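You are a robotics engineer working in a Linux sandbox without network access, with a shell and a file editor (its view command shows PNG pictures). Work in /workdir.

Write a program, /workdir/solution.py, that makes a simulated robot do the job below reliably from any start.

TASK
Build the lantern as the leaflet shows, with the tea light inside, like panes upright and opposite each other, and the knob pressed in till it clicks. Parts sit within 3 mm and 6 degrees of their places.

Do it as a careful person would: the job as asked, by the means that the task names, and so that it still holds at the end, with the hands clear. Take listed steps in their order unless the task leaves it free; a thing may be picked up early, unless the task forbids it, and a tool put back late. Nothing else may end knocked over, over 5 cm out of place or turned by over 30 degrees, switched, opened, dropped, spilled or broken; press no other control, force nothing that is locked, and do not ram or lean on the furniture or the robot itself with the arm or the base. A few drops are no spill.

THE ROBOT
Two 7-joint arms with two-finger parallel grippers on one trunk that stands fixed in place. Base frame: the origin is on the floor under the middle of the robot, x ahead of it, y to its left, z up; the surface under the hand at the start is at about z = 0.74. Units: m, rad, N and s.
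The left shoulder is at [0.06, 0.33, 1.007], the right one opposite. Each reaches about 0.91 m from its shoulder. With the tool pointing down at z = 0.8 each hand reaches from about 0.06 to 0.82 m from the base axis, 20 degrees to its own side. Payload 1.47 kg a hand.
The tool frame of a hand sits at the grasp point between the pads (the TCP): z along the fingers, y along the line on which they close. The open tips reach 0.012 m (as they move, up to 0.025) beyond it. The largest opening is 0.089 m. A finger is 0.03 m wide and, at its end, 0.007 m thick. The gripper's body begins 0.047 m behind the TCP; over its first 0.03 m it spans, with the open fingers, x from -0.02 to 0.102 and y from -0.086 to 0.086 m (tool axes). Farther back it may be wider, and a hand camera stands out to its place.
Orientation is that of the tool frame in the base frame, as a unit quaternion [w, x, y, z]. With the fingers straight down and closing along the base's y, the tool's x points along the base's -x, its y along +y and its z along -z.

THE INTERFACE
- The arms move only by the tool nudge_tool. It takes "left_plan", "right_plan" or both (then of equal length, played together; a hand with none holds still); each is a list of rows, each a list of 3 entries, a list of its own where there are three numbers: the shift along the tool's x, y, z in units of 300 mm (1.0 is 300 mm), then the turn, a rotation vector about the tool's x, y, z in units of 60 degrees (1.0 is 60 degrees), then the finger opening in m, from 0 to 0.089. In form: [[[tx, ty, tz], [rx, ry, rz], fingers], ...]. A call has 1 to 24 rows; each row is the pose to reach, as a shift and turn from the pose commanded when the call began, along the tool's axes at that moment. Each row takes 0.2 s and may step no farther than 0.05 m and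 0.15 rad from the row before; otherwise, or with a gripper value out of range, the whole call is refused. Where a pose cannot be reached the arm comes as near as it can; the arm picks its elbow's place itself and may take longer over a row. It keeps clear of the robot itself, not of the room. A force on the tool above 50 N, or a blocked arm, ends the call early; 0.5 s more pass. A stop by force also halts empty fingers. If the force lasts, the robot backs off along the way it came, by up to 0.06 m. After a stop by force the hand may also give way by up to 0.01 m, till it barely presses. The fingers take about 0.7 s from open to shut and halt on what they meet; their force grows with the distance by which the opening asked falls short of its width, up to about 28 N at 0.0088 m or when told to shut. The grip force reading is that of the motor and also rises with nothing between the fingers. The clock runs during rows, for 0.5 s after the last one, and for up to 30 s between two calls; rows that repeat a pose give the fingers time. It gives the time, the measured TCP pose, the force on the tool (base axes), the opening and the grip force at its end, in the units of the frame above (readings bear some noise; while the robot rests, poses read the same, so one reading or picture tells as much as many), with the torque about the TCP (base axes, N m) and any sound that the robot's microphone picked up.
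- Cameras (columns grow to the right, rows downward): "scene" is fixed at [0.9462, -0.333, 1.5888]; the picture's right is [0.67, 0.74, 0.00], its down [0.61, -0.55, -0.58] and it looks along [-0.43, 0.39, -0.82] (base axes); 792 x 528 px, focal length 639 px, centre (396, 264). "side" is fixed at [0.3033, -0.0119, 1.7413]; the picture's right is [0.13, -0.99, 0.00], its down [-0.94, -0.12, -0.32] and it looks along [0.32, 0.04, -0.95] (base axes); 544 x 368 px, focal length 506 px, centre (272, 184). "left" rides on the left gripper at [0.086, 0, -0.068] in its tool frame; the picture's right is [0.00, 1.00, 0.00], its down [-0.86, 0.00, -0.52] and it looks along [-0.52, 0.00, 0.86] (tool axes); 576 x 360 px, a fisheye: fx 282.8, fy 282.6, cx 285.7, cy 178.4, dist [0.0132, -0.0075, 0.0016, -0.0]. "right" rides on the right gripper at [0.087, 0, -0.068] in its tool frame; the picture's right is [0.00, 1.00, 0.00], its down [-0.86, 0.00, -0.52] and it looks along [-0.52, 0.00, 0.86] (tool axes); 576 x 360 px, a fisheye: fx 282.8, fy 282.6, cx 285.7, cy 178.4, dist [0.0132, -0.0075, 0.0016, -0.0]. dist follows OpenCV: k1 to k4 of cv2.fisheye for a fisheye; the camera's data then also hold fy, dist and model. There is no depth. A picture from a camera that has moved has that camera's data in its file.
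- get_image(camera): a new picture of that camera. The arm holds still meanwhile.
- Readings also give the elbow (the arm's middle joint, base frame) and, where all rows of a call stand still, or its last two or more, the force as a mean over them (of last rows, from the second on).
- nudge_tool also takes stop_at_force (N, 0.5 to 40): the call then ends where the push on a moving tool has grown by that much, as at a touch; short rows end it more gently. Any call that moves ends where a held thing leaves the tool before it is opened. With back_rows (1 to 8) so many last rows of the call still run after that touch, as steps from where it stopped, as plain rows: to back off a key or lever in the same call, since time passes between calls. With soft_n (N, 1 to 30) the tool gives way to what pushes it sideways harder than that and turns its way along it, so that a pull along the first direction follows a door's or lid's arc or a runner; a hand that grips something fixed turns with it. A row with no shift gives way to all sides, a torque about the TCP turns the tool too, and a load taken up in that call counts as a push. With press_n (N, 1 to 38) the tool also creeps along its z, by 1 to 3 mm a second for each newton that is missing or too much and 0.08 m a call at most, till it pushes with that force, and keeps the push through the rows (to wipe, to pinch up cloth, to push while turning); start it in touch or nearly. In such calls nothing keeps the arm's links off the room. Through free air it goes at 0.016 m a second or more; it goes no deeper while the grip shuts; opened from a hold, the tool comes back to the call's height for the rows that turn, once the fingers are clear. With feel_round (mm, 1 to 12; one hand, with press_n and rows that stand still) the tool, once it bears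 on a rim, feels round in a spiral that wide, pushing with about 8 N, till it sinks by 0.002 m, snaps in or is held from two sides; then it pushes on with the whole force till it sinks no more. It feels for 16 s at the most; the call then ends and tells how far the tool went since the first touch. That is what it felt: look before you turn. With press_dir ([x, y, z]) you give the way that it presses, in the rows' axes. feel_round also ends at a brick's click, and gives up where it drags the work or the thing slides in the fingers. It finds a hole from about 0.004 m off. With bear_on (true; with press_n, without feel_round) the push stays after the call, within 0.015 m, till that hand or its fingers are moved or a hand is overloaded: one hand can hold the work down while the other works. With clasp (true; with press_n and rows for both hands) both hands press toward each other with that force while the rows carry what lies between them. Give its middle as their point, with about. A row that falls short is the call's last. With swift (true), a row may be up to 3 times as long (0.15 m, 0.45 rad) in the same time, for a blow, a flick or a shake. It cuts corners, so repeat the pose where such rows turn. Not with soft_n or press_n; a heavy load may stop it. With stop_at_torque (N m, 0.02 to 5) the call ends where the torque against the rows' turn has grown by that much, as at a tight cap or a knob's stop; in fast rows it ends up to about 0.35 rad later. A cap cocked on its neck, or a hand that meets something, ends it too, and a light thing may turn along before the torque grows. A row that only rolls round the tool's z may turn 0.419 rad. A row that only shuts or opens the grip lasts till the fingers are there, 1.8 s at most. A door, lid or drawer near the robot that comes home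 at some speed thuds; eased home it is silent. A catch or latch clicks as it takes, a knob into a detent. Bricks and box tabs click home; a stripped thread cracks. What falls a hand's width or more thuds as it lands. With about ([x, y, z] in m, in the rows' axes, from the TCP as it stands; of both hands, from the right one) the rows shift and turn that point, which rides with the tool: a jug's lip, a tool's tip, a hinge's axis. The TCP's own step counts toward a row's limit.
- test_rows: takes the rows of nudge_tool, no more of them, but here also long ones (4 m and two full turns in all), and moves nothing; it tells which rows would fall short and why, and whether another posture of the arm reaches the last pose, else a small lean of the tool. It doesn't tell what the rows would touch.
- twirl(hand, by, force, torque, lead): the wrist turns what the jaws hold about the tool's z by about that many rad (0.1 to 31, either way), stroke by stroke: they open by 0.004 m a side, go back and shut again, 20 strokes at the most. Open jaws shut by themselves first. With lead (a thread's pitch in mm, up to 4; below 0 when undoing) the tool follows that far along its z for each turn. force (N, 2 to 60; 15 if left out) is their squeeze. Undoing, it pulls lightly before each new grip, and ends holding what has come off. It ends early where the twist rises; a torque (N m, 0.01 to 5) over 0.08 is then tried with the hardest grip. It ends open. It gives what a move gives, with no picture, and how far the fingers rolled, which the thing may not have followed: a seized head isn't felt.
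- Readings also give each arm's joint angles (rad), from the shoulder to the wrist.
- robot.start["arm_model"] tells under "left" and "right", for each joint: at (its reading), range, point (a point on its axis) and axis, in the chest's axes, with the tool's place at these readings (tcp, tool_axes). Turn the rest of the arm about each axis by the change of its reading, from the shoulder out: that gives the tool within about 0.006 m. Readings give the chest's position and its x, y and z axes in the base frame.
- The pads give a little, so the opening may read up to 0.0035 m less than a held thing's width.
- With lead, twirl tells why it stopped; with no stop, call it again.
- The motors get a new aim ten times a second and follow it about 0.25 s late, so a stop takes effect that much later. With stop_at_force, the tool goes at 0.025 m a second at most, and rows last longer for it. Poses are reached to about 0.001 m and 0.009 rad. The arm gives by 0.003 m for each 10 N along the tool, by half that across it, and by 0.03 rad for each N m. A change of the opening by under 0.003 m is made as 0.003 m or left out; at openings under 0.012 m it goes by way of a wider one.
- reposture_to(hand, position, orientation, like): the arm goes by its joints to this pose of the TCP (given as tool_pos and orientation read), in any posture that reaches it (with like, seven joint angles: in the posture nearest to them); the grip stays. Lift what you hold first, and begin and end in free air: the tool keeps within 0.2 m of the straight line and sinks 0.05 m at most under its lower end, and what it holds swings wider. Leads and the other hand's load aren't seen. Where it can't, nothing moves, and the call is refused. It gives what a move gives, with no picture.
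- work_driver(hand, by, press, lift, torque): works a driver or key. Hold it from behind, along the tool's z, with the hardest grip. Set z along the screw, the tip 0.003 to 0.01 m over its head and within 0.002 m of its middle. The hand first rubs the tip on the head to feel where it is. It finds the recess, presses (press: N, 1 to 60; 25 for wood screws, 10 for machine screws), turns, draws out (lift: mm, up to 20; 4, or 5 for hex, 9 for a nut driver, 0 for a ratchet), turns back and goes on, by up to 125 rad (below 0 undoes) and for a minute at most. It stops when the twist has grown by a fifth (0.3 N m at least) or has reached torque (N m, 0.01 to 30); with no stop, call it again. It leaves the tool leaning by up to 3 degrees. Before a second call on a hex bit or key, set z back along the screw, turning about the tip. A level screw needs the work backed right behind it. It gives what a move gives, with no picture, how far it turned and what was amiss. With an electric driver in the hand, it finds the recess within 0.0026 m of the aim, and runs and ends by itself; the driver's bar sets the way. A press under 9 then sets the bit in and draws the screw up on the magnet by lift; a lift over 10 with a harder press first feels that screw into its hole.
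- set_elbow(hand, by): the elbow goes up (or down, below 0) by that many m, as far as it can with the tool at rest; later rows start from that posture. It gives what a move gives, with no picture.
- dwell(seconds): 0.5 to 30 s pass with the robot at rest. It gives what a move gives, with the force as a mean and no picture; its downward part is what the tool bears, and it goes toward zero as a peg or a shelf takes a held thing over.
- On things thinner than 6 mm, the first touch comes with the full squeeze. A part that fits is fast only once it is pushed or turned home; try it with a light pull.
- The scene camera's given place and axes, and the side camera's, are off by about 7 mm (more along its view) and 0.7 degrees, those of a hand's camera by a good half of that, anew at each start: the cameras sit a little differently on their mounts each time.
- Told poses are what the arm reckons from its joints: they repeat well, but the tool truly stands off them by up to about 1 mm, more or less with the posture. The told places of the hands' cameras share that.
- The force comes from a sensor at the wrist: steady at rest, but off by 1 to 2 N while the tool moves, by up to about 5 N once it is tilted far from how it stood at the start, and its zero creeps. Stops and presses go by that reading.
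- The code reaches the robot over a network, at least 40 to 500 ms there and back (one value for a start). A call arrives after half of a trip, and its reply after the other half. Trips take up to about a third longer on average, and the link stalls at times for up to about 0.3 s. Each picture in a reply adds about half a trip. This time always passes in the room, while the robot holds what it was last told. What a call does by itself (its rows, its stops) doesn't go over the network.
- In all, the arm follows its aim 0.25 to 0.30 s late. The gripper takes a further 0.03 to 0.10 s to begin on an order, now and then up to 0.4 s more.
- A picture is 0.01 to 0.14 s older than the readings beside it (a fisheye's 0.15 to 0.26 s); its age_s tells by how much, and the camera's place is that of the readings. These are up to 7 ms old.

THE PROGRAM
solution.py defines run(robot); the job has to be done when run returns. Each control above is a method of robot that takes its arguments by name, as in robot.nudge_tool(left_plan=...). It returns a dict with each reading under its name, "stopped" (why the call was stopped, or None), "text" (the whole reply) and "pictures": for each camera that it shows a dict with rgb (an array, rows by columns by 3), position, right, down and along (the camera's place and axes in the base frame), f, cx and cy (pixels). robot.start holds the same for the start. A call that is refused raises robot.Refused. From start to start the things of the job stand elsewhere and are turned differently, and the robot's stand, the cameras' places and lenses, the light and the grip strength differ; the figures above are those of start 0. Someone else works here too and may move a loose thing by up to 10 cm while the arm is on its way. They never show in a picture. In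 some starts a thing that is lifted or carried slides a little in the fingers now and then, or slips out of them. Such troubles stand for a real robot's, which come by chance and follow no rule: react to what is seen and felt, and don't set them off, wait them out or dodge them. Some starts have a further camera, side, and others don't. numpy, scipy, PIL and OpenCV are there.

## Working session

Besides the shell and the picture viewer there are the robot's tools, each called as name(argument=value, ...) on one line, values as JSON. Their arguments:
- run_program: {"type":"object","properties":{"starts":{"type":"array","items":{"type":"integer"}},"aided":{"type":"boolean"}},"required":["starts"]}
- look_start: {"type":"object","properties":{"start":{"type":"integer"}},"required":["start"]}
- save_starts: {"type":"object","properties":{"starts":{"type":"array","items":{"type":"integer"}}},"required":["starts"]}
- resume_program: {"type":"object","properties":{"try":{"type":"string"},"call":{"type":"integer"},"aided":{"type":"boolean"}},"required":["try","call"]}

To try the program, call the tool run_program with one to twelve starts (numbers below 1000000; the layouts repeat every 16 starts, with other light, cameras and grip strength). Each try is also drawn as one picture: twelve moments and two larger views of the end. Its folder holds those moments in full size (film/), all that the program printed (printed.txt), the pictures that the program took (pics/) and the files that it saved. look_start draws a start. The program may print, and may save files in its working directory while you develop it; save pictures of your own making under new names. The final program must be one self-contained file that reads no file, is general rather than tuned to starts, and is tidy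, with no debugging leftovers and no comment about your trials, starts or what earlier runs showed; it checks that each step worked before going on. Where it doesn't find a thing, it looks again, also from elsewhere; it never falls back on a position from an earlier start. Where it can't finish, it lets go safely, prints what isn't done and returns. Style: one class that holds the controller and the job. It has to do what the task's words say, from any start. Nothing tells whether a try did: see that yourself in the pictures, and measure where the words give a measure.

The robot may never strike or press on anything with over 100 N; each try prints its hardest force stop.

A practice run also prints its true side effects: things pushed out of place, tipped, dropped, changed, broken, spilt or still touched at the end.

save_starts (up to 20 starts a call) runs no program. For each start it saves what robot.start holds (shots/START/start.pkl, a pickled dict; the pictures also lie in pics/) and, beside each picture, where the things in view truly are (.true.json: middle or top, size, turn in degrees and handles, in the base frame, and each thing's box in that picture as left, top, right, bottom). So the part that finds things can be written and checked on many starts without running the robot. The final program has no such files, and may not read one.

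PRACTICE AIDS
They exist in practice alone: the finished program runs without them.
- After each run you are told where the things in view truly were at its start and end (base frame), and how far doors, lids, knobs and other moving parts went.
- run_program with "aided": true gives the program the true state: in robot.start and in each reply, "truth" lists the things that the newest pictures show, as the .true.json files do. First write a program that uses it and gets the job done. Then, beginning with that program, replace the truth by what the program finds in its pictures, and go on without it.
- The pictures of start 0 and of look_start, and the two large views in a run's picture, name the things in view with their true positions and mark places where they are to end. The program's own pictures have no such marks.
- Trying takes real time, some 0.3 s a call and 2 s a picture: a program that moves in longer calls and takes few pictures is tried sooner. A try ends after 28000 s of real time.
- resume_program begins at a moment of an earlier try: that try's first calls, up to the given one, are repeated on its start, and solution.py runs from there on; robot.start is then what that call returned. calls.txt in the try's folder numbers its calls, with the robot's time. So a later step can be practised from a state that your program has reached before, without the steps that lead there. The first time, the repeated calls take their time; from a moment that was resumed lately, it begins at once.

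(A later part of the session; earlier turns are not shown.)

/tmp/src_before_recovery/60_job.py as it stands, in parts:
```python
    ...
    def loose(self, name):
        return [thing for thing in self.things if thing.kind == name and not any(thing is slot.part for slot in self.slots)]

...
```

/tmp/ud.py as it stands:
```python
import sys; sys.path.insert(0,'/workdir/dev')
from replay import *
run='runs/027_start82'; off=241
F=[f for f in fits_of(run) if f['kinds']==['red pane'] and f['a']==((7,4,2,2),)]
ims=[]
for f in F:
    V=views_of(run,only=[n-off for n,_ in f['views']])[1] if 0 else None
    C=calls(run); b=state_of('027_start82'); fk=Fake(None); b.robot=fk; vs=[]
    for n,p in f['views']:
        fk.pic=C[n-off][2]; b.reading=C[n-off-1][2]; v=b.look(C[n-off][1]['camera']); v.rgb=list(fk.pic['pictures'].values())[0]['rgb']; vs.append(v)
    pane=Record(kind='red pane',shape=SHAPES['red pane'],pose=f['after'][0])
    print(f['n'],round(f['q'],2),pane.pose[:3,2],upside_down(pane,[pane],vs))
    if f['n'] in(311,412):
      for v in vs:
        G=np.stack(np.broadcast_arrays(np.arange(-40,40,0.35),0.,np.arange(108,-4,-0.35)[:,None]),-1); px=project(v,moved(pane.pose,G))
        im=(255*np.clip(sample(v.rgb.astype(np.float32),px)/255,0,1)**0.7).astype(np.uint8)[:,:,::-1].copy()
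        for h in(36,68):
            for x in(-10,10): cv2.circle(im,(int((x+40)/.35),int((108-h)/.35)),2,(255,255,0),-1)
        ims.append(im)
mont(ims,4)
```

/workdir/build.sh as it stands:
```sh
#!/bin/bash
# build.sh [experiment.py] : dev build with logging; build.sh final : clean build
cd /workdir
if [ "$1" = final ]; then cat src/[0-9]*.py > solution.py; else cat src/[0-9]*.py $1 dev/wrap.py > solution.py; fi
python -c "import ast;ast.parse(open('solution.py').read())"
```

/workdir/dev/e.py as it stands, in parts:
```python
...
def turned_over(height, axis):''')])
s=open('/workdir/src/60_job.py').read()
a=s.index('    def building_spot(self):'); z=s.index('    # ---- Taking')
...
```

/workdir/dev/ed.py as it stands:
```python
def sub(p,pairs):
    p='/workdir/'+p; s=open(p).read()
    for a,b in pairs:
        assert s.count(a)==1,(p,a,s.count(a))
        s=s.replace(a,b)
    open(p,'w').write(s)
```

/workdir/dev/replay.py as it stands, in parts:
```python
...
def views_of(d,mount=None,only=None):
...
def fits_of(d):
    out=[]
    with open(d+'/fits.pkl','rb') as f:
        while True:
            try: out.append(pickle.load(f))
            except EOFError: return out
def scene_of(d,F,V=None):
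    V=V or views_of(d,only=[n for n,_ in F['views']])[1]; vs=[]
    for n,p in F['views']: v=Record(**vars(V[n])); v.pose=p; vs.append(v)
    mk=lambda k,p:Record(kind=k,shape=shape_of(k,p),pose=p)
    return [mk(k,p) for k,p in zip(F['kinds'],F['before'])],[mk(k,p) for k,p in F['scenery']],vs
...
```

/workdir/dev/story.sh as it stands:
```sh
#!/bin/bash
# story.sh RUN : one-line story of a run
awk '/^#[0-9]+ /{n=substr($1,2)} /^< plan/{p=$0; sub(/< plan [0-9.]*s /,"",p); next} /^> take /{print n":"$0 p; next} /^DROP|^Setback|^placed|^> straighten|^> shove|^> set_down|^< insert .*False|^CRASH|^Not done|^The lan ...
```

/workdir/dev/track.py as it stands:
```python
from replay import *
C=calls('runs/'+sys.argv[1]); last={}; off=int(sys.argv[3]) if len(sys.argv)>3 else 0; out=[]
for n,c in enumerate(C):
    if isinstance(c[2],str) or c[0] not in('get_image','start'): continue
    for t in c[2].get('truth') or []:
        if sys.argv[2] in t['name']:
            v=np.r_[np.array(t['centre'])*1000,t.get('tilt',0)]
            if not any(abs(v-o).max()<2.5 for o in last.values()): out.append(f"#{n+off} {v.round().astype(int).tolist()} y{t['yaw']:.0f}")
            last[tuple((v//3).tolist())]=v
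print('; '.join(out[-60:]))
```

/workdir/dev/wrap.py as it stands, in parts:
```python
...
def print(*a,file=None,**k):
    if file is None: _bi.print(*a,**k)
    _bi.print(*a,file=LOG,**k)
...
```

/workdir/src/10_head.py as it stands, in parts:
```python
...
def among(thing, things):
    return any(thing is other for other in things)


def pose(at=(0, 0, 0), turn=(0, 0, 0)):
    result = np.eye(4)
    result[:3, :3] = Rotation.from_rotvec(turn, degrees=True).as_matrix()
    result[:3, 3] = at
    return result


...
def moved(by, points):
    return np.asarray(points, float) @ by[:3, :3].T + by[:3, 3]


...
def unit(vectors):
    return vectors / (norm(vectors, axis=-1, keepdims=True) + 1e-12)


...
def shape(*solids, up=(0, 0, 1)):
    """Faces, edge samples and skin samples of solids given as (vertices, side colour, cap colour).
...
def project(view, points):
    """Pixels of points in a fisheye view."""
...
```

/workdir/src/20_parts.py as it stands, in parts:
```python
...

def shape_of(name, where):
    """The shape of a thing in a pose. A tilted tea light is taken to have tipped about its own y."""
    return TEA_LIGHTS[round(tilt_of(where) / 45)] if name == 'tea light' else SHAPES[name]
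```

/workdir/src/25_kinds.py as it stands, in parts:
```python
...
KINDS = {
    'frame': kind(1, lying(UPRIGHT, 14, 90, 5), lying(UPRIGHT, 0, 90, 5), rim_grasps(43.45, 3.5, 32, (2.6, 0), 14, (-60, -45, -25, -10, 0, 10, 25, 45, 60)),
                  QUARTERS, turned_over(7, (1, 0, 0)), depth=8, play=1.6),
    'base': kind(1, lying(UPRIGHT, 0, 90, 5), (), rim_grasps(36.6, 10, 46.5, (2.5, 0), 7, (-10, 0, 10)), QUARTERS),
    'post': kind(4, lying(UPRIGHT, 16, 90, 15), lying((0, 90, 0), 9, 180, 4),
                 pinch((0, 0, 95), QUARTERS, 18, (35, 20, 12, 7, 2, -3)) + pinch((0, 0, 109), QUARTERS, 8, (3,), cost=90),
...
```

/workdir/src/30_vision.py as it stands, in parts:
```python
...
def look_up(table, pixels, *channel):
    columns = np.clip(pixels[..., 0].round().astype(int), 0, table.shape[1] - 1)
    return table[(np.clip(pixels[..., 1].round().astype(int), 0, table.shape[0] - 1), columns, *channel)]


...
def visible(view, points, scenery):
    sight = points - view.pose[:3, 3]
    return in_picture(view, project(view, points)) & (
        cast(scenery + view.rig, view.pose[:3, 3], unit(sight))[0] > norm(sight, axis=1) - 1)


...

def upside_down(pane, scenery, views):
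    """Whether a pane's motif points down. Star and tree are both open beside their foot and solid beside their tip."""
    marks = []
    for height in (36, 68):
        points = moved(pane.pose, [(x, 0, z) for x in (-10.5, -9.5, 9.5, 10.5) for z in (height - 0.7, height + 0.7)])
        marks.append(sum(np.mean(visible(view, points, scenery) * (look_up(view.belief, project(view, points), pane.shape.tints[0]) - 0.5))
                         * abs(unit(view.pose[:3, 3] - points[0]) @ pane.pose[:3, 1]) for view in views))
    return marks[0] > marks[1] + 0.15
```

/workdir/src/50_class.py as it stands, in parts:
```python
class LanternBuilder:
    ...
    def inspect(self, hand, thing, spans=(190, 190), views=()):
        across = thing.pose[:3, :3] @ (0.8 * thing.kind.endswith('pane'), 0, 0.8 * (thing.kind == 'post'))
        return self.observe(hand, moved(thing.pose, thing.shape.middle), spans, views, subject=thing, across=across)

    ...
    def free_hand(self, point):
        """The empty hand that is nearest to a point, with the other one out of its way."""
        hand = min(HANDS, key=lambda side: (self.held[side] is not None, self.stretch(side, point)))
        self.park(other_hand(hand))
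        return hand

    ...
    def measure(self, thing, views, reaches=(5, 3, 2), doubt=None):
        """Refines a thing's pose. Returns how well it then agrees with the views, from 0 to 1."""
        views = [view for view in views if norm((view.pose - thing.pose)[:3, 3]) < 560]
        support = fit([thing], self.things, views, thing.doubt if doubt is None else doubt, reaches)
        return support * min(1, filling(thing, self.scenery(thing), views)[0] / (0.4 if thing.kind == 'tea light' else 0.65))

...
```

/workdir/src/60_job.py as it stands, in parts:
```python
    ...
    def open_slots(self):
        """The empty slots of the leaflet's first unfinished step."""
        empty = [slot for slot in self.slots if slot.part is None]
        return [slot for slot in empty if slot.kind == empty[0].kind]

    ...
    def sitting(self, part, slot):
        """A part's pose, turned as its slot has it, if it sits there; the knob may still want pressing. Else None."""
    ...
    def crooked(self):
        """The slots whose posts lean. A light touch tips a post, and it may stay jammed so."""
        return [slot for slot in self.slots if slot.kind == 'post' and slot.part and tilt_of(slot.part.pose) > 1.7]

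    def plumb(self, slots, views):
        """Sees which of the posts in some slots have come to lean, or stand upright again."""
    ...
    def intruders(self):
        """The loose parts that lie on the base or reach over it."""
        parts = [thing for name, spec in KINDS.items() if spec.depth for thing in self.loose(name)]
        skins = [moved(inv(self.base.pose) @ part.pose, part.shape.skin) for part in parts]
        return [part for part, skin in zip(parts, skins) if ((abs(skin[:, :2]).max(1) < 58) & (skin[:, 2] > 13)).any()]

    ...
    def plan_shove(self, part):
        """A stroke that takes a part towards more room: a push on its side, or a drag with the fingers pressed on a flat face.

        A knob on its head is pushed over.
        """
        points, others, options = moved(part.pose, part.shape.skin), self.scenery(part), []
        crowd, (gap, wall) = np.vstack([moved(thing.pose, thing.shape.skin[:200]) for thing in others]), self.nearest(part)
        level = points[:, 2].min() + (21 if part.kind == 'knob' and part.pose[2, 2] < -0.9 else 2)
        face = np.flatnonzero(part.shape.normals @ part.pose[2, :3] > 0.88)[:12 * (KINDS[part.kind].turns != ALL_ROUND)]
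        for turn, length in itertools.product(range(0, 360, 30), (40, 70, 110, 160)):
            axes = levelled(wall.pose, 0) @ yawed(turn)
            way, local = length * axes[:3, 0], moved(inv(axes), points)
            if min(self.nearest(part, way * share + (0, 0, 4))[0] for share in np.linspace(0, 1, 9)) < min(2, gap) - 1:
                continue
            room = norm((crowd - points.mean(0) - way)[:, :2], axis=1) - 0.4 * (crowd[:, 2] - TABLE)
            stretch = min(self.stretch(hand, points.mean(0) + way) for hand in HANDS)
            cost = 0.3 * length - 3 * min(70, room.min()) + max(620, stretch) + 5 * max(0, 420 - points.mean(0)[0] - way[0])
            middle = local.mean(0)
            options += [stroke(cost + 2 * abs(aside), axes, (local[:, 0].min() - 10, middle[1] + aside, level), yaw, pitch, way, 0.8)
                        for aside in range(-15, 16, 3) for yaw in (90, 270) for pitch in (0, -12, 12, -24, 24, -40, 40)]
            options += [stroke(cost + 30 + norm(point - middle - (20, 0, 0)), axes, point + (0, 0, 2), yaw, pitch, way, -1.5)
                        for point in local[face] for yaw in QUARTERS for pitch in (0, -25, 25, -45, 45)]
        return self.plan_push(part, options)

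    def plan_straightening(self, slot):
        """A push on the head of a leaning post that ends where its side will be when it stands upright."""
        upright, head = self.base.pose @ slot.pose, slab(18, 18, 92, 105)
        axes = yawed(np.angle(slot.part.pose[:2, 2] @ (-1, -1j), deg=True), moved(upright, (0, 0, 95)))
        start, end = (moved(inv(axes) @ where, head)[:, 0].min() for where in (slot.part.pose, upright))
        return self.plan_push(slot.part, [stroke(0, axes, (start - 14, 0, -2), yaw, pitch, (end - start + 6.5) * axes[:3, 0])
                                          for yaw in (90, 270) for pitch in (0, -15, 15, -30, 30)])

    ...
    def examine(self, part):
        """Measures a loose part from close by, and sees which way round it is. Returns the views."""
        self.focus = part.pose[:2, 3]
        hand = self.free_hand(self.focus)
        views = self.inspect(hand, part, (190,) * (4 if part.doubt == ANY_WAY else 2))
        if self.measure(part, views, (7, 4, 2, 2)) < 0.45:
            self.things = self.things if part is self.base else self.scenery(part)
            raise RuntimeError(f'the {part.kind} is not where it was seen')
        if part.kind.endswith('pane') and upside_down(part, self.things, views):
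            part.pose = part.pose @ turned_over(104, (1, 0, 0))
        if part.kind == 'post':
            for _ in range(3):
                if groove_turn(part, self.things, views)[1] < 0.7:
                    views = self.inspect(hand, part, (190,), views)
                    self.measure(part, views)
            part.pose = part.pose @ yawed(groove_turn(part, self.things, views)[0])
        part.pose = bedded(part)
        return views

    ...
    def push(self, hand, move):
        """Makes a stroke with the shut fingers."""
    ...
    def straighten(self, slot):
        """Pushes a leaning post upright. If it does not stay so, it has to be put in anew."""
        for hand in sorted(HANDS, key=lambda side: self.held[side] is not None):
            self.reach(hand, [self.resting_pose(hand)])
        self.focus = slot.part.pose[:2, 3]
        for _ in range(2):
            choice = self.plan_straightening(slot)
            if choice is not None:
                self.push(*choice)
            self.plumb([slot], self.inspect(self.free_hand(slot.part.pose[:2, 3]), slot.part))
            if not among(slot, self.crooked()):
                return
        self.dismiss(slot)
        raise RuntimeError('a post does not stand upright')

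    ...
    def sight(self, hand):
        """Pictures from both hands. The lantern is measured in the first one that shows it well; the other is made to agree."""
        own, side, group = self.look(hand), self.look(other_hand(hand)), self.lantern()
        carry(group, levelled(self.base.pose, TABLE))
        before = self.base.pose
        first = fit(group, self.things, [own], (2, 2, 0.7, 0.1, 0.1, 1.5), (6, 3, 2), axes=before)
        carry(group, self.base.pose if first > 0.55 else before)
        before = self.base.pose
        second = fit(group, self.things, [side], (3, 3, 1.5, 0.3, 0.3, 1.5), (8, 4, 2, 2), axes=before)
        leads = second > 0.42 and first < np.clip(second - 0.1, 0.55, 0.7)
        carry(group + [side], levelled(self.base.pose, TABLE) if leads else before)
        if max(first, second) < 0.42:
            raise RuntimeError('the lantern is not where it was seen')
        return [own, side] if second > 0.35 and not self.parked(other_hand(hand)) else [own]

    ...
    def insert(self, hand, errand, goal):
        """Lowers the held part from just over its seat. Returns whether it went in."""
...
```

View /workdir/view/a.png

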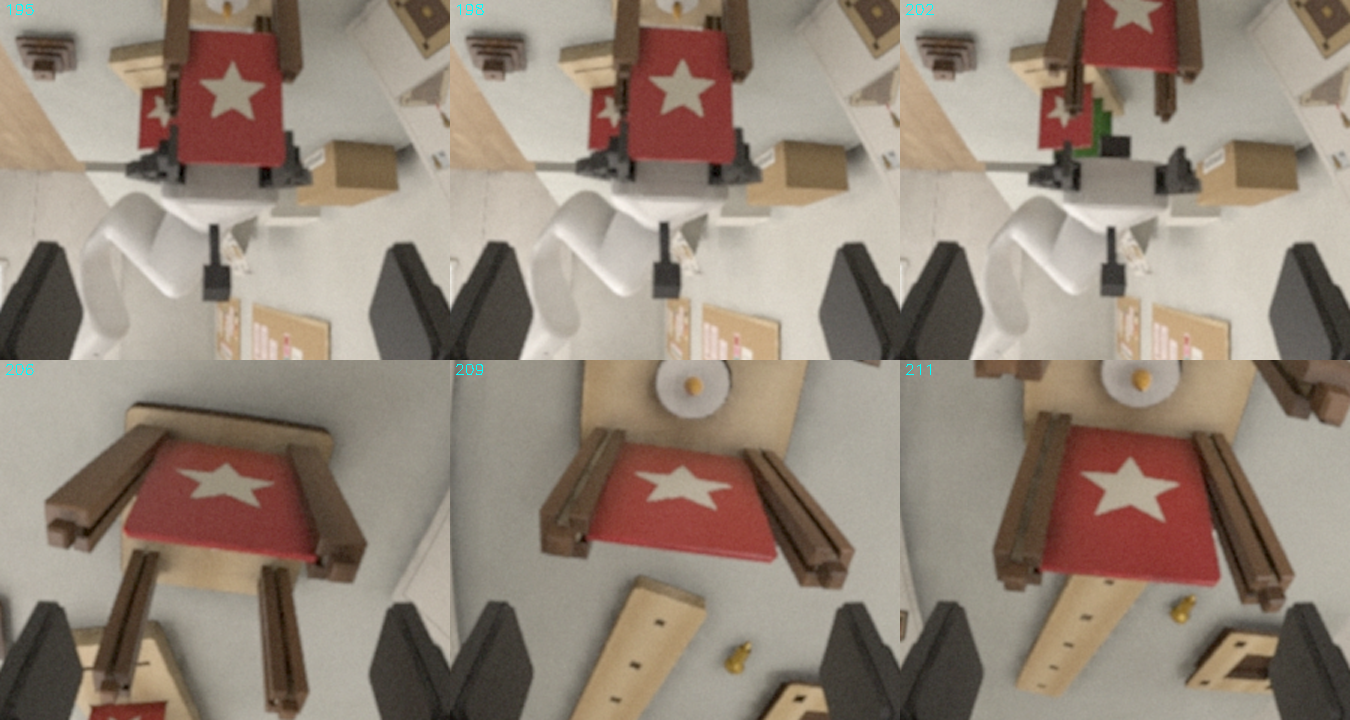

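```bash
cd /workdir/dev; python - <<'E'
from ed import sub
s=open('/workdir/src/30_vision.py').read()
a=s.index('def upside_down(')
s=s[:a]+'''def upside_down(pane, scenery, views):
    """Whether a pane's motif points down: spots that it should cover have the pane's colour, and their mirror images don't."""
    mark = 0.0
    for view in views:
        sight = unit(moved(inv(pane.pose), view.pose[:3, 3]) - pane.shape.middle)
        spots = np.array([(side * x, 1.5 * np.sign(sight[1]), z) for x, z in MOTIFS[pane.kind] for side in (-1, 1)])
        pairs = moved(pane.pose, [spots, (0, 0, 104) + spots * (1, 1, -1)])
        coloured = look_up(view.belief, project(view, pairs), pane.shape.tints[0])
        seen = visible(view, pairs[0], scenery) & visible(view, pairs[1], scenery)
        mark += abs(sight[1]) * np.mean(seen * (coloured[0] - coloured[1]))
    return mark > 0.1


'''
open('/workdir/src/30_vision.py','w').write(s)
sub('src/20_parts.py',[('''}


def shape_of''','''}
# Spots (across, up) of a pane that its star or tree covers only when it is the right way up.
MOTIFS = {'red pane': [(0.7, 67.5), (10.5, 38), (17, 57.3)], 'green pane': [(11, 33), (12, 30), (15, 30)]}


def shape_of''')])
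sub('src/60_job.py',[
("leads = second > 0.42 and first < np.clip(second - 0.1, 0.55, 0.7)","leads = second > max(0.55, first + 0.1) and first < 0.7"),
("""        parts = [thing for name, spec in KINDS.items() if spec.depth for thing in self.loose(name)]
""","""        parts = [thing for name, spec in KINDS.items() if spec.depth for thing in self.loose(name)
                 if all(self.sitting(thing, slot) is None for slot in self.open_slots() if slot.kind == name)]
"""),
('"""The loose parts that lie on the base or reach over it."""','"""The loose parts that lie on the base or reach over it, and not where they belong."""'),
("""        for _ in range(2):
            choice = self.plan_straightening(slot)
            if choice is not None:
                self.push(*choice)
            self.plumb([slot], self.inspect(self.free_hand(slot.part.pose[:2, 3]), slot.part))
            if not among(slot, self.crooked()):
                return
""","""        for last in (False, False, True):
            self.plumb([slot], self.inspect(self.free_hand(self.focus), slot.part))
            if not among(slot, self.crooked()):
                return
            choice = None if last else self.plan_straightening(slot)
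            if choice is not None:
                self.push(*choice)
"""),
("if self.measure(part, views, (7, 4, 2, 2)) < 0.45:","if self.measure(part, views, (7, 4, 2, 2)) < 0.38:"),
("""            cost = 0.3 * length - 3 * min(70, room.min()) + max(620, stretch) + 5 * max(0, 420 - points.mean(0)[0] - way[0])
""","""            cost = (0.3 * length - 3 * min(70, room.min()) + max(580, stretch) + 4 * max(650, stretch)
                    + 5 * max(150, abs(points.mean(0)[0] + way[0] - 570)))
"""),
])
E
cat > /tmp/ud3.py <<'E'
import sys; sys.path.insert(0,'/workdir/dev')
from replay import *
import inspect as I
src=open('/workdir/src/30_vision.py').read(); exec(src[src.index('def upside_down('):].replace('return mark > 0.1','return mark'))
for run in sorted(glob.glob('/workdir/runs/02[246]*')):
    F=[f for f in fits_of(run) if f['kinds'][0].endswith('pane') and f['a']==((7,4,2,2),)][:5] if os.path.exists(run+'/fits.pkl') else []
    if not F: continue
    V=views_of(run,only=[n for f in F for n,_ in f['views']])[1]; out=[]
    for f in F:
        g,sc,vs=scene_of(run,f,V); g[0].pose=f['after'][0]; out.append(f"{f['kinds'][0][0]}{upside_down(g[0],sc+g,vs):.2f}")
    print(run[-11:],*out)
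E
python /tmp/ud3.py 2>&1 | tail -22; python /tmp/ud.py
```

```text
022_start64 r-1.05 r-1.04 g-1.05 g-1.04
022_start65 r-0.69 r-0.74 g-0.48 g-0.81
022_start66 r-1.05 r-1.05 g-1.05 g-1.26
022_start67 r-0.57 r-0.79 g-1.04 g-1.06
022_start68 r-0.76 r-0.82 g-1.03 g-1.03
022_start69 r-1.05 r-0.83 g-0.86 g-1.06
022_start70 r-1.04 r-1.06 g-1.05 g-1.05
022_start71 r-1.03 r-0.82 g-1.01 g-0.81
024_start72 r-1.03 r-1.03 r-1.85
024_start73 r-1.02 r-1.02 g-1.03 g-1.03
024_start74 r-1.06 r-1.06 g-1.06 g-1.07
024_start75 r-0.85 r-1.05 g-1.04 g-1.06
024_start76 r-0.70 r-0.84 g-1.06 g-1.04
024_start77 r-1.05 r-1.04 g-1.04 g-1.05
024_start78 r-1.00
024_start79 r-0.78 r-0.72 g-0.85 g-1.03
026_start81 r-0.75 r-0.75 r-1.77 r-0.01 r-0.44
026_start82 r-1.01 r-3.27 r-3.45 r-3.27 r-3.45Traceback (most recent call last):
  File "/tmp/ud.py", line 4, in <module>
    F=[f for f in fits_of(run) if f['kinds']==['red pane'] and f['a']==((7,4,2,2),)]
                  ~~~~~~~^^^^^
  File "/workdir/dev/replay.py", line 39, in fits_of
    with open(d+'/fits.pkl','rb') as f:
         ~~~~^^^^^^^^^^^^^^^^^^^^
FileNotFoundError: [Errno 2] No such file or directory: 'runs/027_start82/fits.pkl'
```

```bash
cd /workdir; sed -i "s/^DRILL=dict(p={.*},done/DRILL=dict(p={'tea light':.4,'post':.12,'red pane':.45,'green pane':.45,'frame':.7,'roof':.7,'knob':.7},done/" dev/exp_drill.py; head -3 dev/exp_drill.py; ./build.sh dev/exp_drill.py
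```

```text
# drop drill: opens the fingers on the way for some parts
DRILL=dict(p={'tea light':.4,'post':.12,'red pane':.45,'green pane':.45,'frame':.7,'roof':.7,'knob':.7},done=set(),rng=None)
```

run_program(starts=[83,84,91,92], aided=true)

```text
start 83: the program ran to its end; ended at 1600 s after 590 calls; force stops 0; side effects: none; picture: runs/028_start83/film.png
truly, at the start (base frame, m): lantern base middle [0.479, -0.047, 0.747], turned -71.0 degrees; grooved post middle [0.629, 0.499, 0.808], turned 120.0 degrees; grooved post middle [0.655, 0.454, 0.808], turned -150.0 degrees; grooved post middle [0.681, 0.409, 0.808], turned 120.0 degrees; grooved post middle [0.707, 0.364, 0.808], turned -150.0 degrees; battery tea light middle [0.588, 0.17, 0.76], turned -65.0 degrees; red star pane middle [0.702, 0.006, 0.797], turned -22.0 degrees; green tree pane middle [0.664, -0.086, 0.797], turned -22.0 degrees; red star pane middle [0.683, -0.04, 0.797], turned -22.0 degrees; green tree pane middle [0.645, -0.132, 0.797], turned -22.0 degrees; top frame middle [0.46, 0.453, 0.757], turned -111.0 degrees; lantern roof middle [0.46, 0.137, 0.76], turned 45.0 degrees; brass knob middle [0.53, 0.283, 0.747], turned 160.0 degrees; pane block middle [0.674, -0.062, 0.751], turned -112.0 degrees; frame rest middle [0.46, 0.453, 0.747], turned -111.0 degrees
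truly, at the end (base frame, m): lantern base middle [0.479, -0.045, 0.747], turned -71.0 degrees; grooved post middle [0.426, -0.018, 0.807], turned -71.0 degrees; grooved post middle [0.533, -0.071, 0.807], turned 109.0 degrees; grooved post middle [0.452, -0.098, 0.807], turned 107.0 degrees; grooved post middle [0.506, 0.009, 0.806], turned -161.0 degrees; battery tea light middle [0.478, -0.045, 0.765], turned -74.0 degrees; red star pane middle [0.493, -0.084, 0.806], turned 19.0 degrees; green tree pane middle [0.439, -0.058, 0.806], turned -71.0 degrees; red star pane middle [0.466, -0.005, 0.806], turned 19.0 degrees; green tree pane middle [0.519, -0.031, 0.806], turned -72.0 degrees; top frame middle [0.479, -0.045, 0.863], turned -161.0 degrees; lantern roof middle [0.479, -0.044, 0.88], turned 19.0 degrees; brass knob middle [0.479, -0.044, 0.909], turned 37.0 degrees; frame rest middle [0.46, 0.454, 0.747], turned -111.0 degrees
Setback: the post slipped out of the fingers.
Setback: no post is to be seen.
Setback: the frame slipped out of the fingers.
Setback: the knob slipped out of the fingers.
The lantern is built.
real 1628 cpu 219

start 84: the program ran to its end; ended at 3711 s after 1239 calls; force stops 1, the hardest at 50 N; side effects: lantern pane on the floor; picture: runs/028_start84/film.png
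truly, at the start (base frame, m): lantern base middle [0.477, 0.169, 0.747], turned 49.0 degrees; grooved post middle [0.636, 0.551, 0.808], turned 83.0 degrees; grooved post middle [0.63, 0.5, 0.808], turned 173.0 degrees; grooved post middle [0.624, 0.448, 0.808], turned 83.0 degrees; grooved post middle [0.618, 0.396, 0.808], turned 173.0 degrees; battery tea light middle [0.709, 0.179, 0.76], turned -53.0 degrees; red star pane middle [0.64, 0.015, 0.797], turned -21.0 degrees; green tree pane middle [0.604, -0.079, 0.797], turned -21.0 degrees; red star pane middle [0.622, -0.032, 0.797], turned -21.0 degrees; green tree pane middle [0.586, -0.125, 0.797], turned -21.0 degrees; top frame middle [0.492, 0.455, 0.757], turned -94.0 degrees; lantern roof middle [0.466, -0.077, 0.76], turned 63.0 degrees; brass knob middle [0.747, 0.256, 0.747], turned 119.0 degrees; pane block middle [0.613, -0.054, 0.751], turned -111.0 degrees; frame rest middle [0.492, 0.455, 0.747], turned -94.0 degrees; post block middle [0.624, 0.448, 0.748], turned -97.0 degrees
truly, at the end (base frame, m): lantern base middle [0.476, 0.17, 0.747], turned 49.0 degrees; grooved post middle [0.473, 0.229, 0.806], turned -129.0 degrees; grooved post middle [0.411, 0.16, 0.807], turned 49.0 degrees; grooved post middle [0.476, 0.094, 0.807], turned 48.0 degrees; grooved post middle [0.536, 0.174, 0.806], turned -131.0 degrees; battery tea light middle [0.476, 0.17, 0.765], turned -92.0 degrees; red star pane middle [0.444, 0.197, 0.806], turned 49.0 degrees; green tree pane middle [-0.165, 0.69, 0.052], turned -41.0 degrees; red star pane middle [0.508, 0.141, 0.806], turned 50.0 degrees; green tree pane middle [0.444, 0.123, 0.808], turned -41.0 degrees; top frame middle [0.492, 0.455, 0.757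], turned -94.0 degrees; lantern roof middle [0.466, -0.077, 0.76], turned 63.0 degrees; brass knob middle [0.747, 0.256, 0.747], turned 119.0 degrees; frame rest middle [0.492, 0.455, 0.747], turned -94.0 degrees; post block middle [0.624, 0.448, 0.748], turned -97.0 degrees
Setback: the tea light slipped out of the fingers.
Setback: the post slipped out of the fingers.
Setback: the post slipped out of the fingers.
Setback: the post slipped out of the fingers.
Setback: the post could not be grasped as it lay.
Setback: the red pane slipped out of the fingers.
Setback: the red pane slipped out of the fingers.
Setback: the red pane could not be grasped as it lay.
Setback: the fingers did not close on the red pane.
Setback: the fingers did not close on the red pane.
Setback: the green pane slipped out of the fingers.
Setback: no green pane is to be seen.
Setback: no green pane is to be seen.
Setback: no green pane is to be seen.
Setback: no green pane is to be seen.
Setback: no green pane is to be seen.
Setback: the green pane could not be grasped as it lay.
Not done: green pane, frame, roof, knob, click of the knob.
real 3666 cpu 1033

start 91: the program ran to its end; ended at 2018 s after 949 calls; force stops 0; side effects: none; picture: runs/028_start91/film.png
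truly, at the start (base frame, m): lantern base middle [0.498, 0.058, 0.747], turned 139.0 degrees; grooved post middle [0.622, 0.408, 0.808], turned 113.0 degrees; grooved post middle [0.643, 0.36, 0.808], turned -157.0 degrees; grooved post middle [0.663, 0.312, 0.808], turned 113.0 degrees; grooved post middle [0.683, 0.264, 0.808], turned -157.0 degrees; battery tea light middle [0.519, -0.075, 0.76], turned 166.0 degrees; red star pane middle [0.641, -0.109, 0.797], turned 21.0 degrees; green tree pane middle [0.676, -0.203, 0.797], turned 21.0 degrees; red star pane middle [0.659, -0.156, 0.797], turned 21.0 degrees; green tree pane middle [0.694, -0.25, 0.797], turned 21.0 degrees; top frame middle [0.491, 0.263, 0.757], turned -96.0 degrees; lantern roof middle [0.504, -0.163, 0.76], turned 76.0 degrees; brass knob middle [0.681, 0.003, 0.747], turned 102.0 degrees; pane block middle [0.667, -0.178, 0.751], turned -69.0 degrees
truly, at the end (base frame, m): lantern base middle [0.498, 0.06, 0.747], turned 139.0 degrees; grooved post middle [0.438, 0.056, 0.806], turned -41.0 degrees; grooved post middle [0.494, 0.119, 0.806], turned -131.0 degrees; grooved post middle [0.502, 0.0, 0.807], turned 49.0 degrees; grooved post middle [0.557, 0.063, 0.807], turned 139.0 degrees; battery tea light middle [0.498, 0.06, 0.765], turned -160.0 degrees; red star pane middle [0.529, 0.031, 0.806], turned 49.0 degrees; green tree pane middle [0.525, 0.092, 0.806], turned 139.0 degrees; red star pane middle [0.467, 0.088, 0.806], turned 48.0 degrees; green tree pane middle [0.47, 0.028, 0.806], turned 139.0 degrees; top frame middle [0.497, 0.06, 0.863], turned -131.0 degrees; lantern roof middle [0.687, 0.058, 0.763], turned 84.0 degrees; brass knob middle [0.683, 0.004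, 0.747], turned 91.0 degrees; frame rest middle [0.491, 0.263, 0.747], turned -96.0 degrees
Setback: the tea light slipped out of the fingers.
Setback: the post slipped out of the fingers.
Setback: the green pane slipped out of the fingers.
Setback: no post is to be seen.
Setback: the roof slipped out of the fingers.
Setback: the knob does not go in.
Setback: the knob does not go in.
Setback: the right hand has no clear way.
Setback: the right hand has no clear way.
Setback: the right hand has no clear way.
Setback: the right hand has no clear way.
Not done: knob, click of the knob.
real 2744 cpu 373

start 92: the program ran to its end; ended at 2927 s after 1224 calls; force stops 0; side effects: none; picture: runs/028_start92/film.png
truly, at the start (base frame, m): lantern base middle [0.461, -0.065, 0.747], turned -97.0 degrees; grooved post middle [0.669, 0.334, 0.808], turned 86.0 degrees; grooved post middle [0.665, 0.282, 0.808], turned 176.0 degrees; grooved post middle [0.662, 0.23, 0.808], turned 86.0 degrees; grooved post middle [0.658, 0.178, 0.808], turned 176.0 degrees; battery tea light middle [0.67, -0.015, 0.76], turned -7.0 degrees; red star pane middle [0.6, -0.089, 0.797], turned 0.0 degrees; green tree pane middle [0.6, -0.189, 0.797], turned 0.0 degrees; red star pane middle [0.6, -0.139, 0.797], turned 0.0 degrees; green tree pane middle [0.6, -0.239, 0.797], turned 0.0 degrees; top frame middle [0.453, 0.259, 0.757], turned -111.0 degrees; lantern roof middle [0.433, -0.261, 0.76], turned 157.0 degrees; brass knob middle [0.545, 0.084, 0.747], turned -8.0 degrees; frame rest middle [0.453, 0.259, 0.747], turned -111.0 degrees; pane block middle [0.6, -0.162, 0.751], turned -90.0 degrees; post block middle [0.662, 0.23, 0.748], turned -94.0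 degrees
truly, at the end (base frame, m): lantern base middle [0.461, -0.065, 0.747], turned -96.0 degrees; grooved post middle [0.424, -0.019, 0.806], turned -95.0 degrees; grooved post middle [0.508, -0.028, 0.806], turned 172.0 degrees; grooved post middle [0.499, -0.111, 0.806], turned 85.0 degrees; grooved post middle [0.415, -0.102, 0.806], turned 84.0 degrees; battery tea light middle [0.461, -0.064, 0.765], turned -157.0 degrees; red star pane middle [0.42, -0.06, 0.806], turned 83.0 degrees; green tree pane middle [0.457, -0.107, 0.806], turned -6.0 degrees; red star pane middle [0.503, -0.069, 0.806], turned 83.0 degrees; green tree pane middle [0.467, -0.023, 0.806], turned -6.0 degrees; top frame middle [0.462, -0.065, 0.863], turned 174.0 degrees; lantern roof middle [0.431, -0.3, 0.763], turned 4.0 degrees; brass knob middle [0.545, 0.081, 0.747], turned -69.0 degrees; frame rest middle [0.453, 0.259, 0.747], turned -111.0 degrees
Setback: the tea light slipped out of the fingers.
Setback: the post slipped out of the fingers.
Setback: the roof slipped out of the fingers.
Not done: roof, knob, click of the knob.
real 2915 cpu 635
```

```bash
cd /workdir; for r in 83 84 91 92; do echo "== $r"; bash dev/story.sh 028_start$r | sed 's/ pane//g; s/,0,0,0,0)/)/g' | cut -c1-2600; done
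```

```text
== 83
50:tea light(L1,38,330,0,0,0); 73:OK; 80:post(L1,18); 104:OK; 114:post(L1,18); 121:DROP; 122:post slipped.; 156:post(L115,18,0,0,40,50); 183:OK; 188:post(L2,18); 208:OK; 213:post(L4,18); 235:OK; 240:red(R24,3,180,22,2,0); 266:OK; 272:red(L31,3,180,22,10,10); 298:OK; 303:green(R28,3,0,22,2,0); 330:OK; 336:green(R24,3,0,22,1,0); 343:DROP; 365:OK; 365:Setback: no post is to be seen.; 384:OK x3; 407:frame(L2,32); 414:DROP; 415:frame slipped.; 462:frame(L8,32,0,0,9,0); 481:OK; 486:roof(R1,26); 506:OK; 511:knob(L53,18,300,0,1,80); 519:DROP; 520:knob slipped.; 538:knob(L61,18,210,0,1,80); 571:OK; 590:The lantern is built.
== 84
50:tea light(L2,38,255,0,0,1); 57:DROP; 58:tea light slipped.; 77:tea light(L1,38,300,0,0,0); 130:OK; 137:post(L1,18); 145:post slipped.; 166:post(L72,18,0,0,0,90); 192:OK; 199:post(L1,18); 221:OK; 226:post(L2,18); 233:DROP; 234:post slipped.; 256:post(L90,18,0,0,13,90); 281:OK; 289:post(L5,18); 297:post slipped.; 320:shove [post]; 328:post NOGRASP.; 343:straighten [post]; 358:post(L99,18,0,0,10,80); 379:OK; 385:red(L24,3,180,22,1,0); 392:DROP; 393:red slipped.; 415:red(L169,73,0,46,0,90); 426:red slipped.; 450:shove [red]; 456:red NOGRASP.; 479:post(L126,18,0,0,38,60); 505:OK; 515:red(R253,73); 526:fingers did not close on the red.; 549:red(R239,73); 561:set_down [right]; 576:red(R164,73,0,72,0,90); 586:fingers did not close on the red.; 600:straighten [post]; 616:red(R157,73,180,72,0,90); 647:OK; 647:straighten [post]; 668:red(L27,3,180,22,2,0); 695:OK; 701:green(R23,3,0,22,0,0); 708:DROP; 709:green slipped.; 792:straighten [post] x2; 823:green(R29,3,0,22,0,0); 850:OK; 850:Setback: no green is to be seen. x5; 1226:shove [green]; 1236:green NOGRASP.; 1239:Not done: green,frame,roof,knob,click of the knob.
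== 91
50:tea light(R0,38,315,0,0,0); 57:DROP; 58:tea light slipped.; 80:tea light(L686,38,0,0,31,60); 88:set_down [left]; 103:tea light(R1,38,255,0,0,0); 124:OK; 129:post(L1,18); 150:OK; 155:post(L1,18); 163:DROP; 164:post slipped.; 186:post(L70,18,0,0,0,90); 210:OK; 215:post(L2,18); 236:OK; 241:post(L3,18); 265:OK; 270:red(R23,3,0,22,2,0); 276:DROP; 299:OK; 304:red(R23,3,0,22,2,0); 330:OK; 335:green(R25,3,0,22,2,0); 342:DROP; 343:green slipped.; 390:green(L136,3,180,46,10,80); 411:miss; 425:OK; 431:green(R25,3,0,22,2,0); 456:miss x2; 489:OK; 489:Setback: no post is to be seen.; 510:OK x3; 532:frame(L1,32); 551:OK; 556:roof(R1,26,90,0,0,0); 563:DROP; 564:roof slipped.; 586:roof(R2,26,0,0,0,1); 609:OK; 615:knob(R42,18,0,0,1,80); 757:knob does not go in. x2; 893:set_down [right]; 893:right hand has no clear way.; 908:set_down [right]; 908:right hand has no clear way.; 923:set_down [right]; 923:right hand has no clear way.; 937:set_down [right]; 937:right hand has no clear way.; 940:set_down [right]; 949:Not done: knob,click of the knob.
== 92
52:tea light(R2,38,225,0,0,0); 59:DROP; 60:tea light slipped.; 83:tea light(R910,38); 91:set_down [right]; 107:tea light(R665,38,0,0,60,30); 115:set_down [right]; 132:tea light(R1,38,165,0,0,0); 151:OK; 156:post(L1,18); 164:DROP; 165:post slipped.; 189:post(R88,18,0,0,20,70); 215:OK; 221:post(L1,18); 246:OK; 251:post(L1,18); 271:OK; 278:post(L4,18); 299:OK; 305:red(R24,3,0,22,1,0); 311:DROP; 333:OK; 340:red(R24,3,0,22,1,0); 367:OK; 373:green(R23,3,180,22,2,0); 399:OK; 404:green(R24,3,180,22,2,0); 433:OK; 438:frame(L1,32,270,0,0,0); 458:OK; 463:roof(R1,26); 470:DROP; 471:roof slipped.; 492:roof(R1209,71.6,0,0,1,1); 499:set_down [right]; 513:roof(R1191,71.6,0,0,1,1); 520:set_down [right]; 533:roof(R1204,71.6,0,0,1,1); 541:set_down [right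]; 555:roof(R1186,71.6,0,0,1,1); 563:set_down [right]; 578:roof(R1190,71.6,0,0,1,1); 585:set_down [right]; 599:roof(R1194,71.6,0,0,1,1); 606:set_down [right]; 619:roof(R1196,71.6,0,0,1,1); 626:set_down [right]; 644:roof(R1190,71.6,0,0,1,1); 651:set_down [right]; 668:roof(R1194,71.6,0,0,1,1); 675:set_down [right]; 689:roof(R1199,71.6,0,0,1,1); 696:set_down [right]; 709:roof(R1180,71.6,0,0,1,1); 717:set_down [right]; 734:roof(R1195,71.6,0,0,1,1); 741:set_down [right]; 756:roof(R1189,71.6,0,0,1,1); 764:set_down [right]; 780:roof(R1186,71.6,0,0,1,1); 788:set_down [right]; 805:roof(R1205,71.6,0,0,11,11); 812:set_down [right]; 825:roof(R1194,71.6,0,0,1,1); 832:set_down [right]; 847:roof(R1189,71.6,0,0,1,1); 854:set_down [right]; 867:roof(R1210,71.6,0,0,1,1); 875:set_down [right]; 888:roof(L1204,71.6,0,0,11,11); 897:set_down [left]; 912:roof(R1191,71.6,0,0,1,1); 919:set_down [right]; 936:roof(R1198,71.6,0,0,1,1); 943:set_down [right]; 959:roof(R1197,71.6,0,0,1,1); 966:set_down [right]; 981:roof(R1187,71.6,0,0,1,1); 988:set_down [right]; 1002:roof(R1192,71.6,0,0,1,1); 1010:set_down [right]; 1024:roof(R1190,71.6,0,0,1,1); 1031:set_down [right]; 1047:roof(R1193,71.6,0,0,1,1); 1054:set_down [right]; 1072:roof(R1188,71.6,0,0,1,1); 1079:set_down [right]; 1095:roof(R1197,71.6,0,0,11,11); 1102:set_down [right]; 1116:roof(R1204,71.6,0,0,1,1); 1123:set_down [right]; 1137:roof(R1193,71.6,0,0,1,1); 1145:set_down [right]; 1158:roof(R1192,71.6,0,0,1,1); 1166:set_down [right]; 1183:roof(R1191,71.6,0,0,1,1); 1191:set_down [right]; 1206:roof(R1199,71.6,0,0,1,1); 1215:set_down [right]; 1224:Not done: roof,knob,click of the knob.
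```

```bash
cd /workdir; python dev/track.py 028_start92 roof | cut -c1-500; python dev/track.py 028_start91 roof | cut -c1-900; python dev/track.py 028_start91 knob | cut -c1-900; cat dev/around.py | head -30; python dev/around.py 028_start92 roof 483 485 488 490 492
```

```text
#0 [433, -261, 760, 0] y157; #476 [471, -285, 763, 130] y-27; #506 [431, -300, 763, 130] y124
#0 [504, -163, 760, 0] y76; #569 [502, 43, 886, 0] y134; #600 [499, 61, 907, 1] y139; #608 [499, 58, 880, 0] y139; #649 [497, 59, 887, 0] y139; #690 [495, 56, 884, 6] y138; #693 [495, 55, 889, 6] y138; #744 [489, 51, 884, 7] y140; #747 [489, 51, 889, 7] y140; #761 [495, 54, 898, 6] y140; #773 [493, 55, 902, 8] y138; #780 [499, 59, 884, 6] y141; #783 [499, 59, 889, 6] y140; #825 [486, 59, 886, 1] y132; #828 [486, 59, 890, 1] y132; #857 [486, 61, 886, 2] y130; #884 [485, 64, 901, 0] y128
#0 [681, 3, 747, 79] y102; #199 [678, 3, 747, 79] y163; #629 [500, 60, 937, 2] y-108; #636 [498, 58, 914, 1] y-109; #649 [498, 58, 920, 1] y-109; #690 [497, 58, 916, 4] y-111; #744 [493, 55, 917, 13] y-108; #747 [493, 55, 922, 13] y-108; #761 [497, 56, 931, 4] y-110; #773 [496, 58, 935, 6] y-111; #780 [497, 56, 917, 7] y-109; #783 [497, 56, 922, 7] y-109; #803 [491, 57, 922, 2] y-111; #825 [485, 59, 920, 4] y-117; #828 [486, 59, 924, 4] y-118; #845 [487, 59, 919, 8] y-119; #848 [487, 59, 924, 8] y-119; #867 [483, 62, 919, 3] y-122; #870 [483, 62, 924, 3] y-122; #884 [484, 64, 934, 3] y-122
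# around.py RUN name n n n ... : crops around a thing's true place, with the class picture
from replay import *
d='/workdir/runs/'+sys.argv[1]; C=calls(d); N=[next(k for k in range(int(n),9999) if C[k][0]=="get_image") for n in sys.argv[3:]]; del C; b,V=views_of(d,state_of(sys.argv[1]).mount,only=N); top=[];bot=[]
for n in N:
    v=V[n]; c=[t for t in v.truth if sys.argv[2] in t['name']][int(os.environ.get('K',0))]; u=project(v,np.array(c['centre'])*1000); r=int(os.environ.get('R',45)); sc=300/(2*r)
    f=lambda im:cv2.resize(cv2.getRectSubPix(im,(2*r,2*r),tuple(map(float,u))),None,fx=sc,fy=sc,interpolation=cv2.INTER_CUBIC)
    top.append(f((255*(v.rgb[:,:,::-1]/255.)**0.8).astype(np.uint8))); bot.append(f(classpic(v)))
mont(top+bot,len(N))
```

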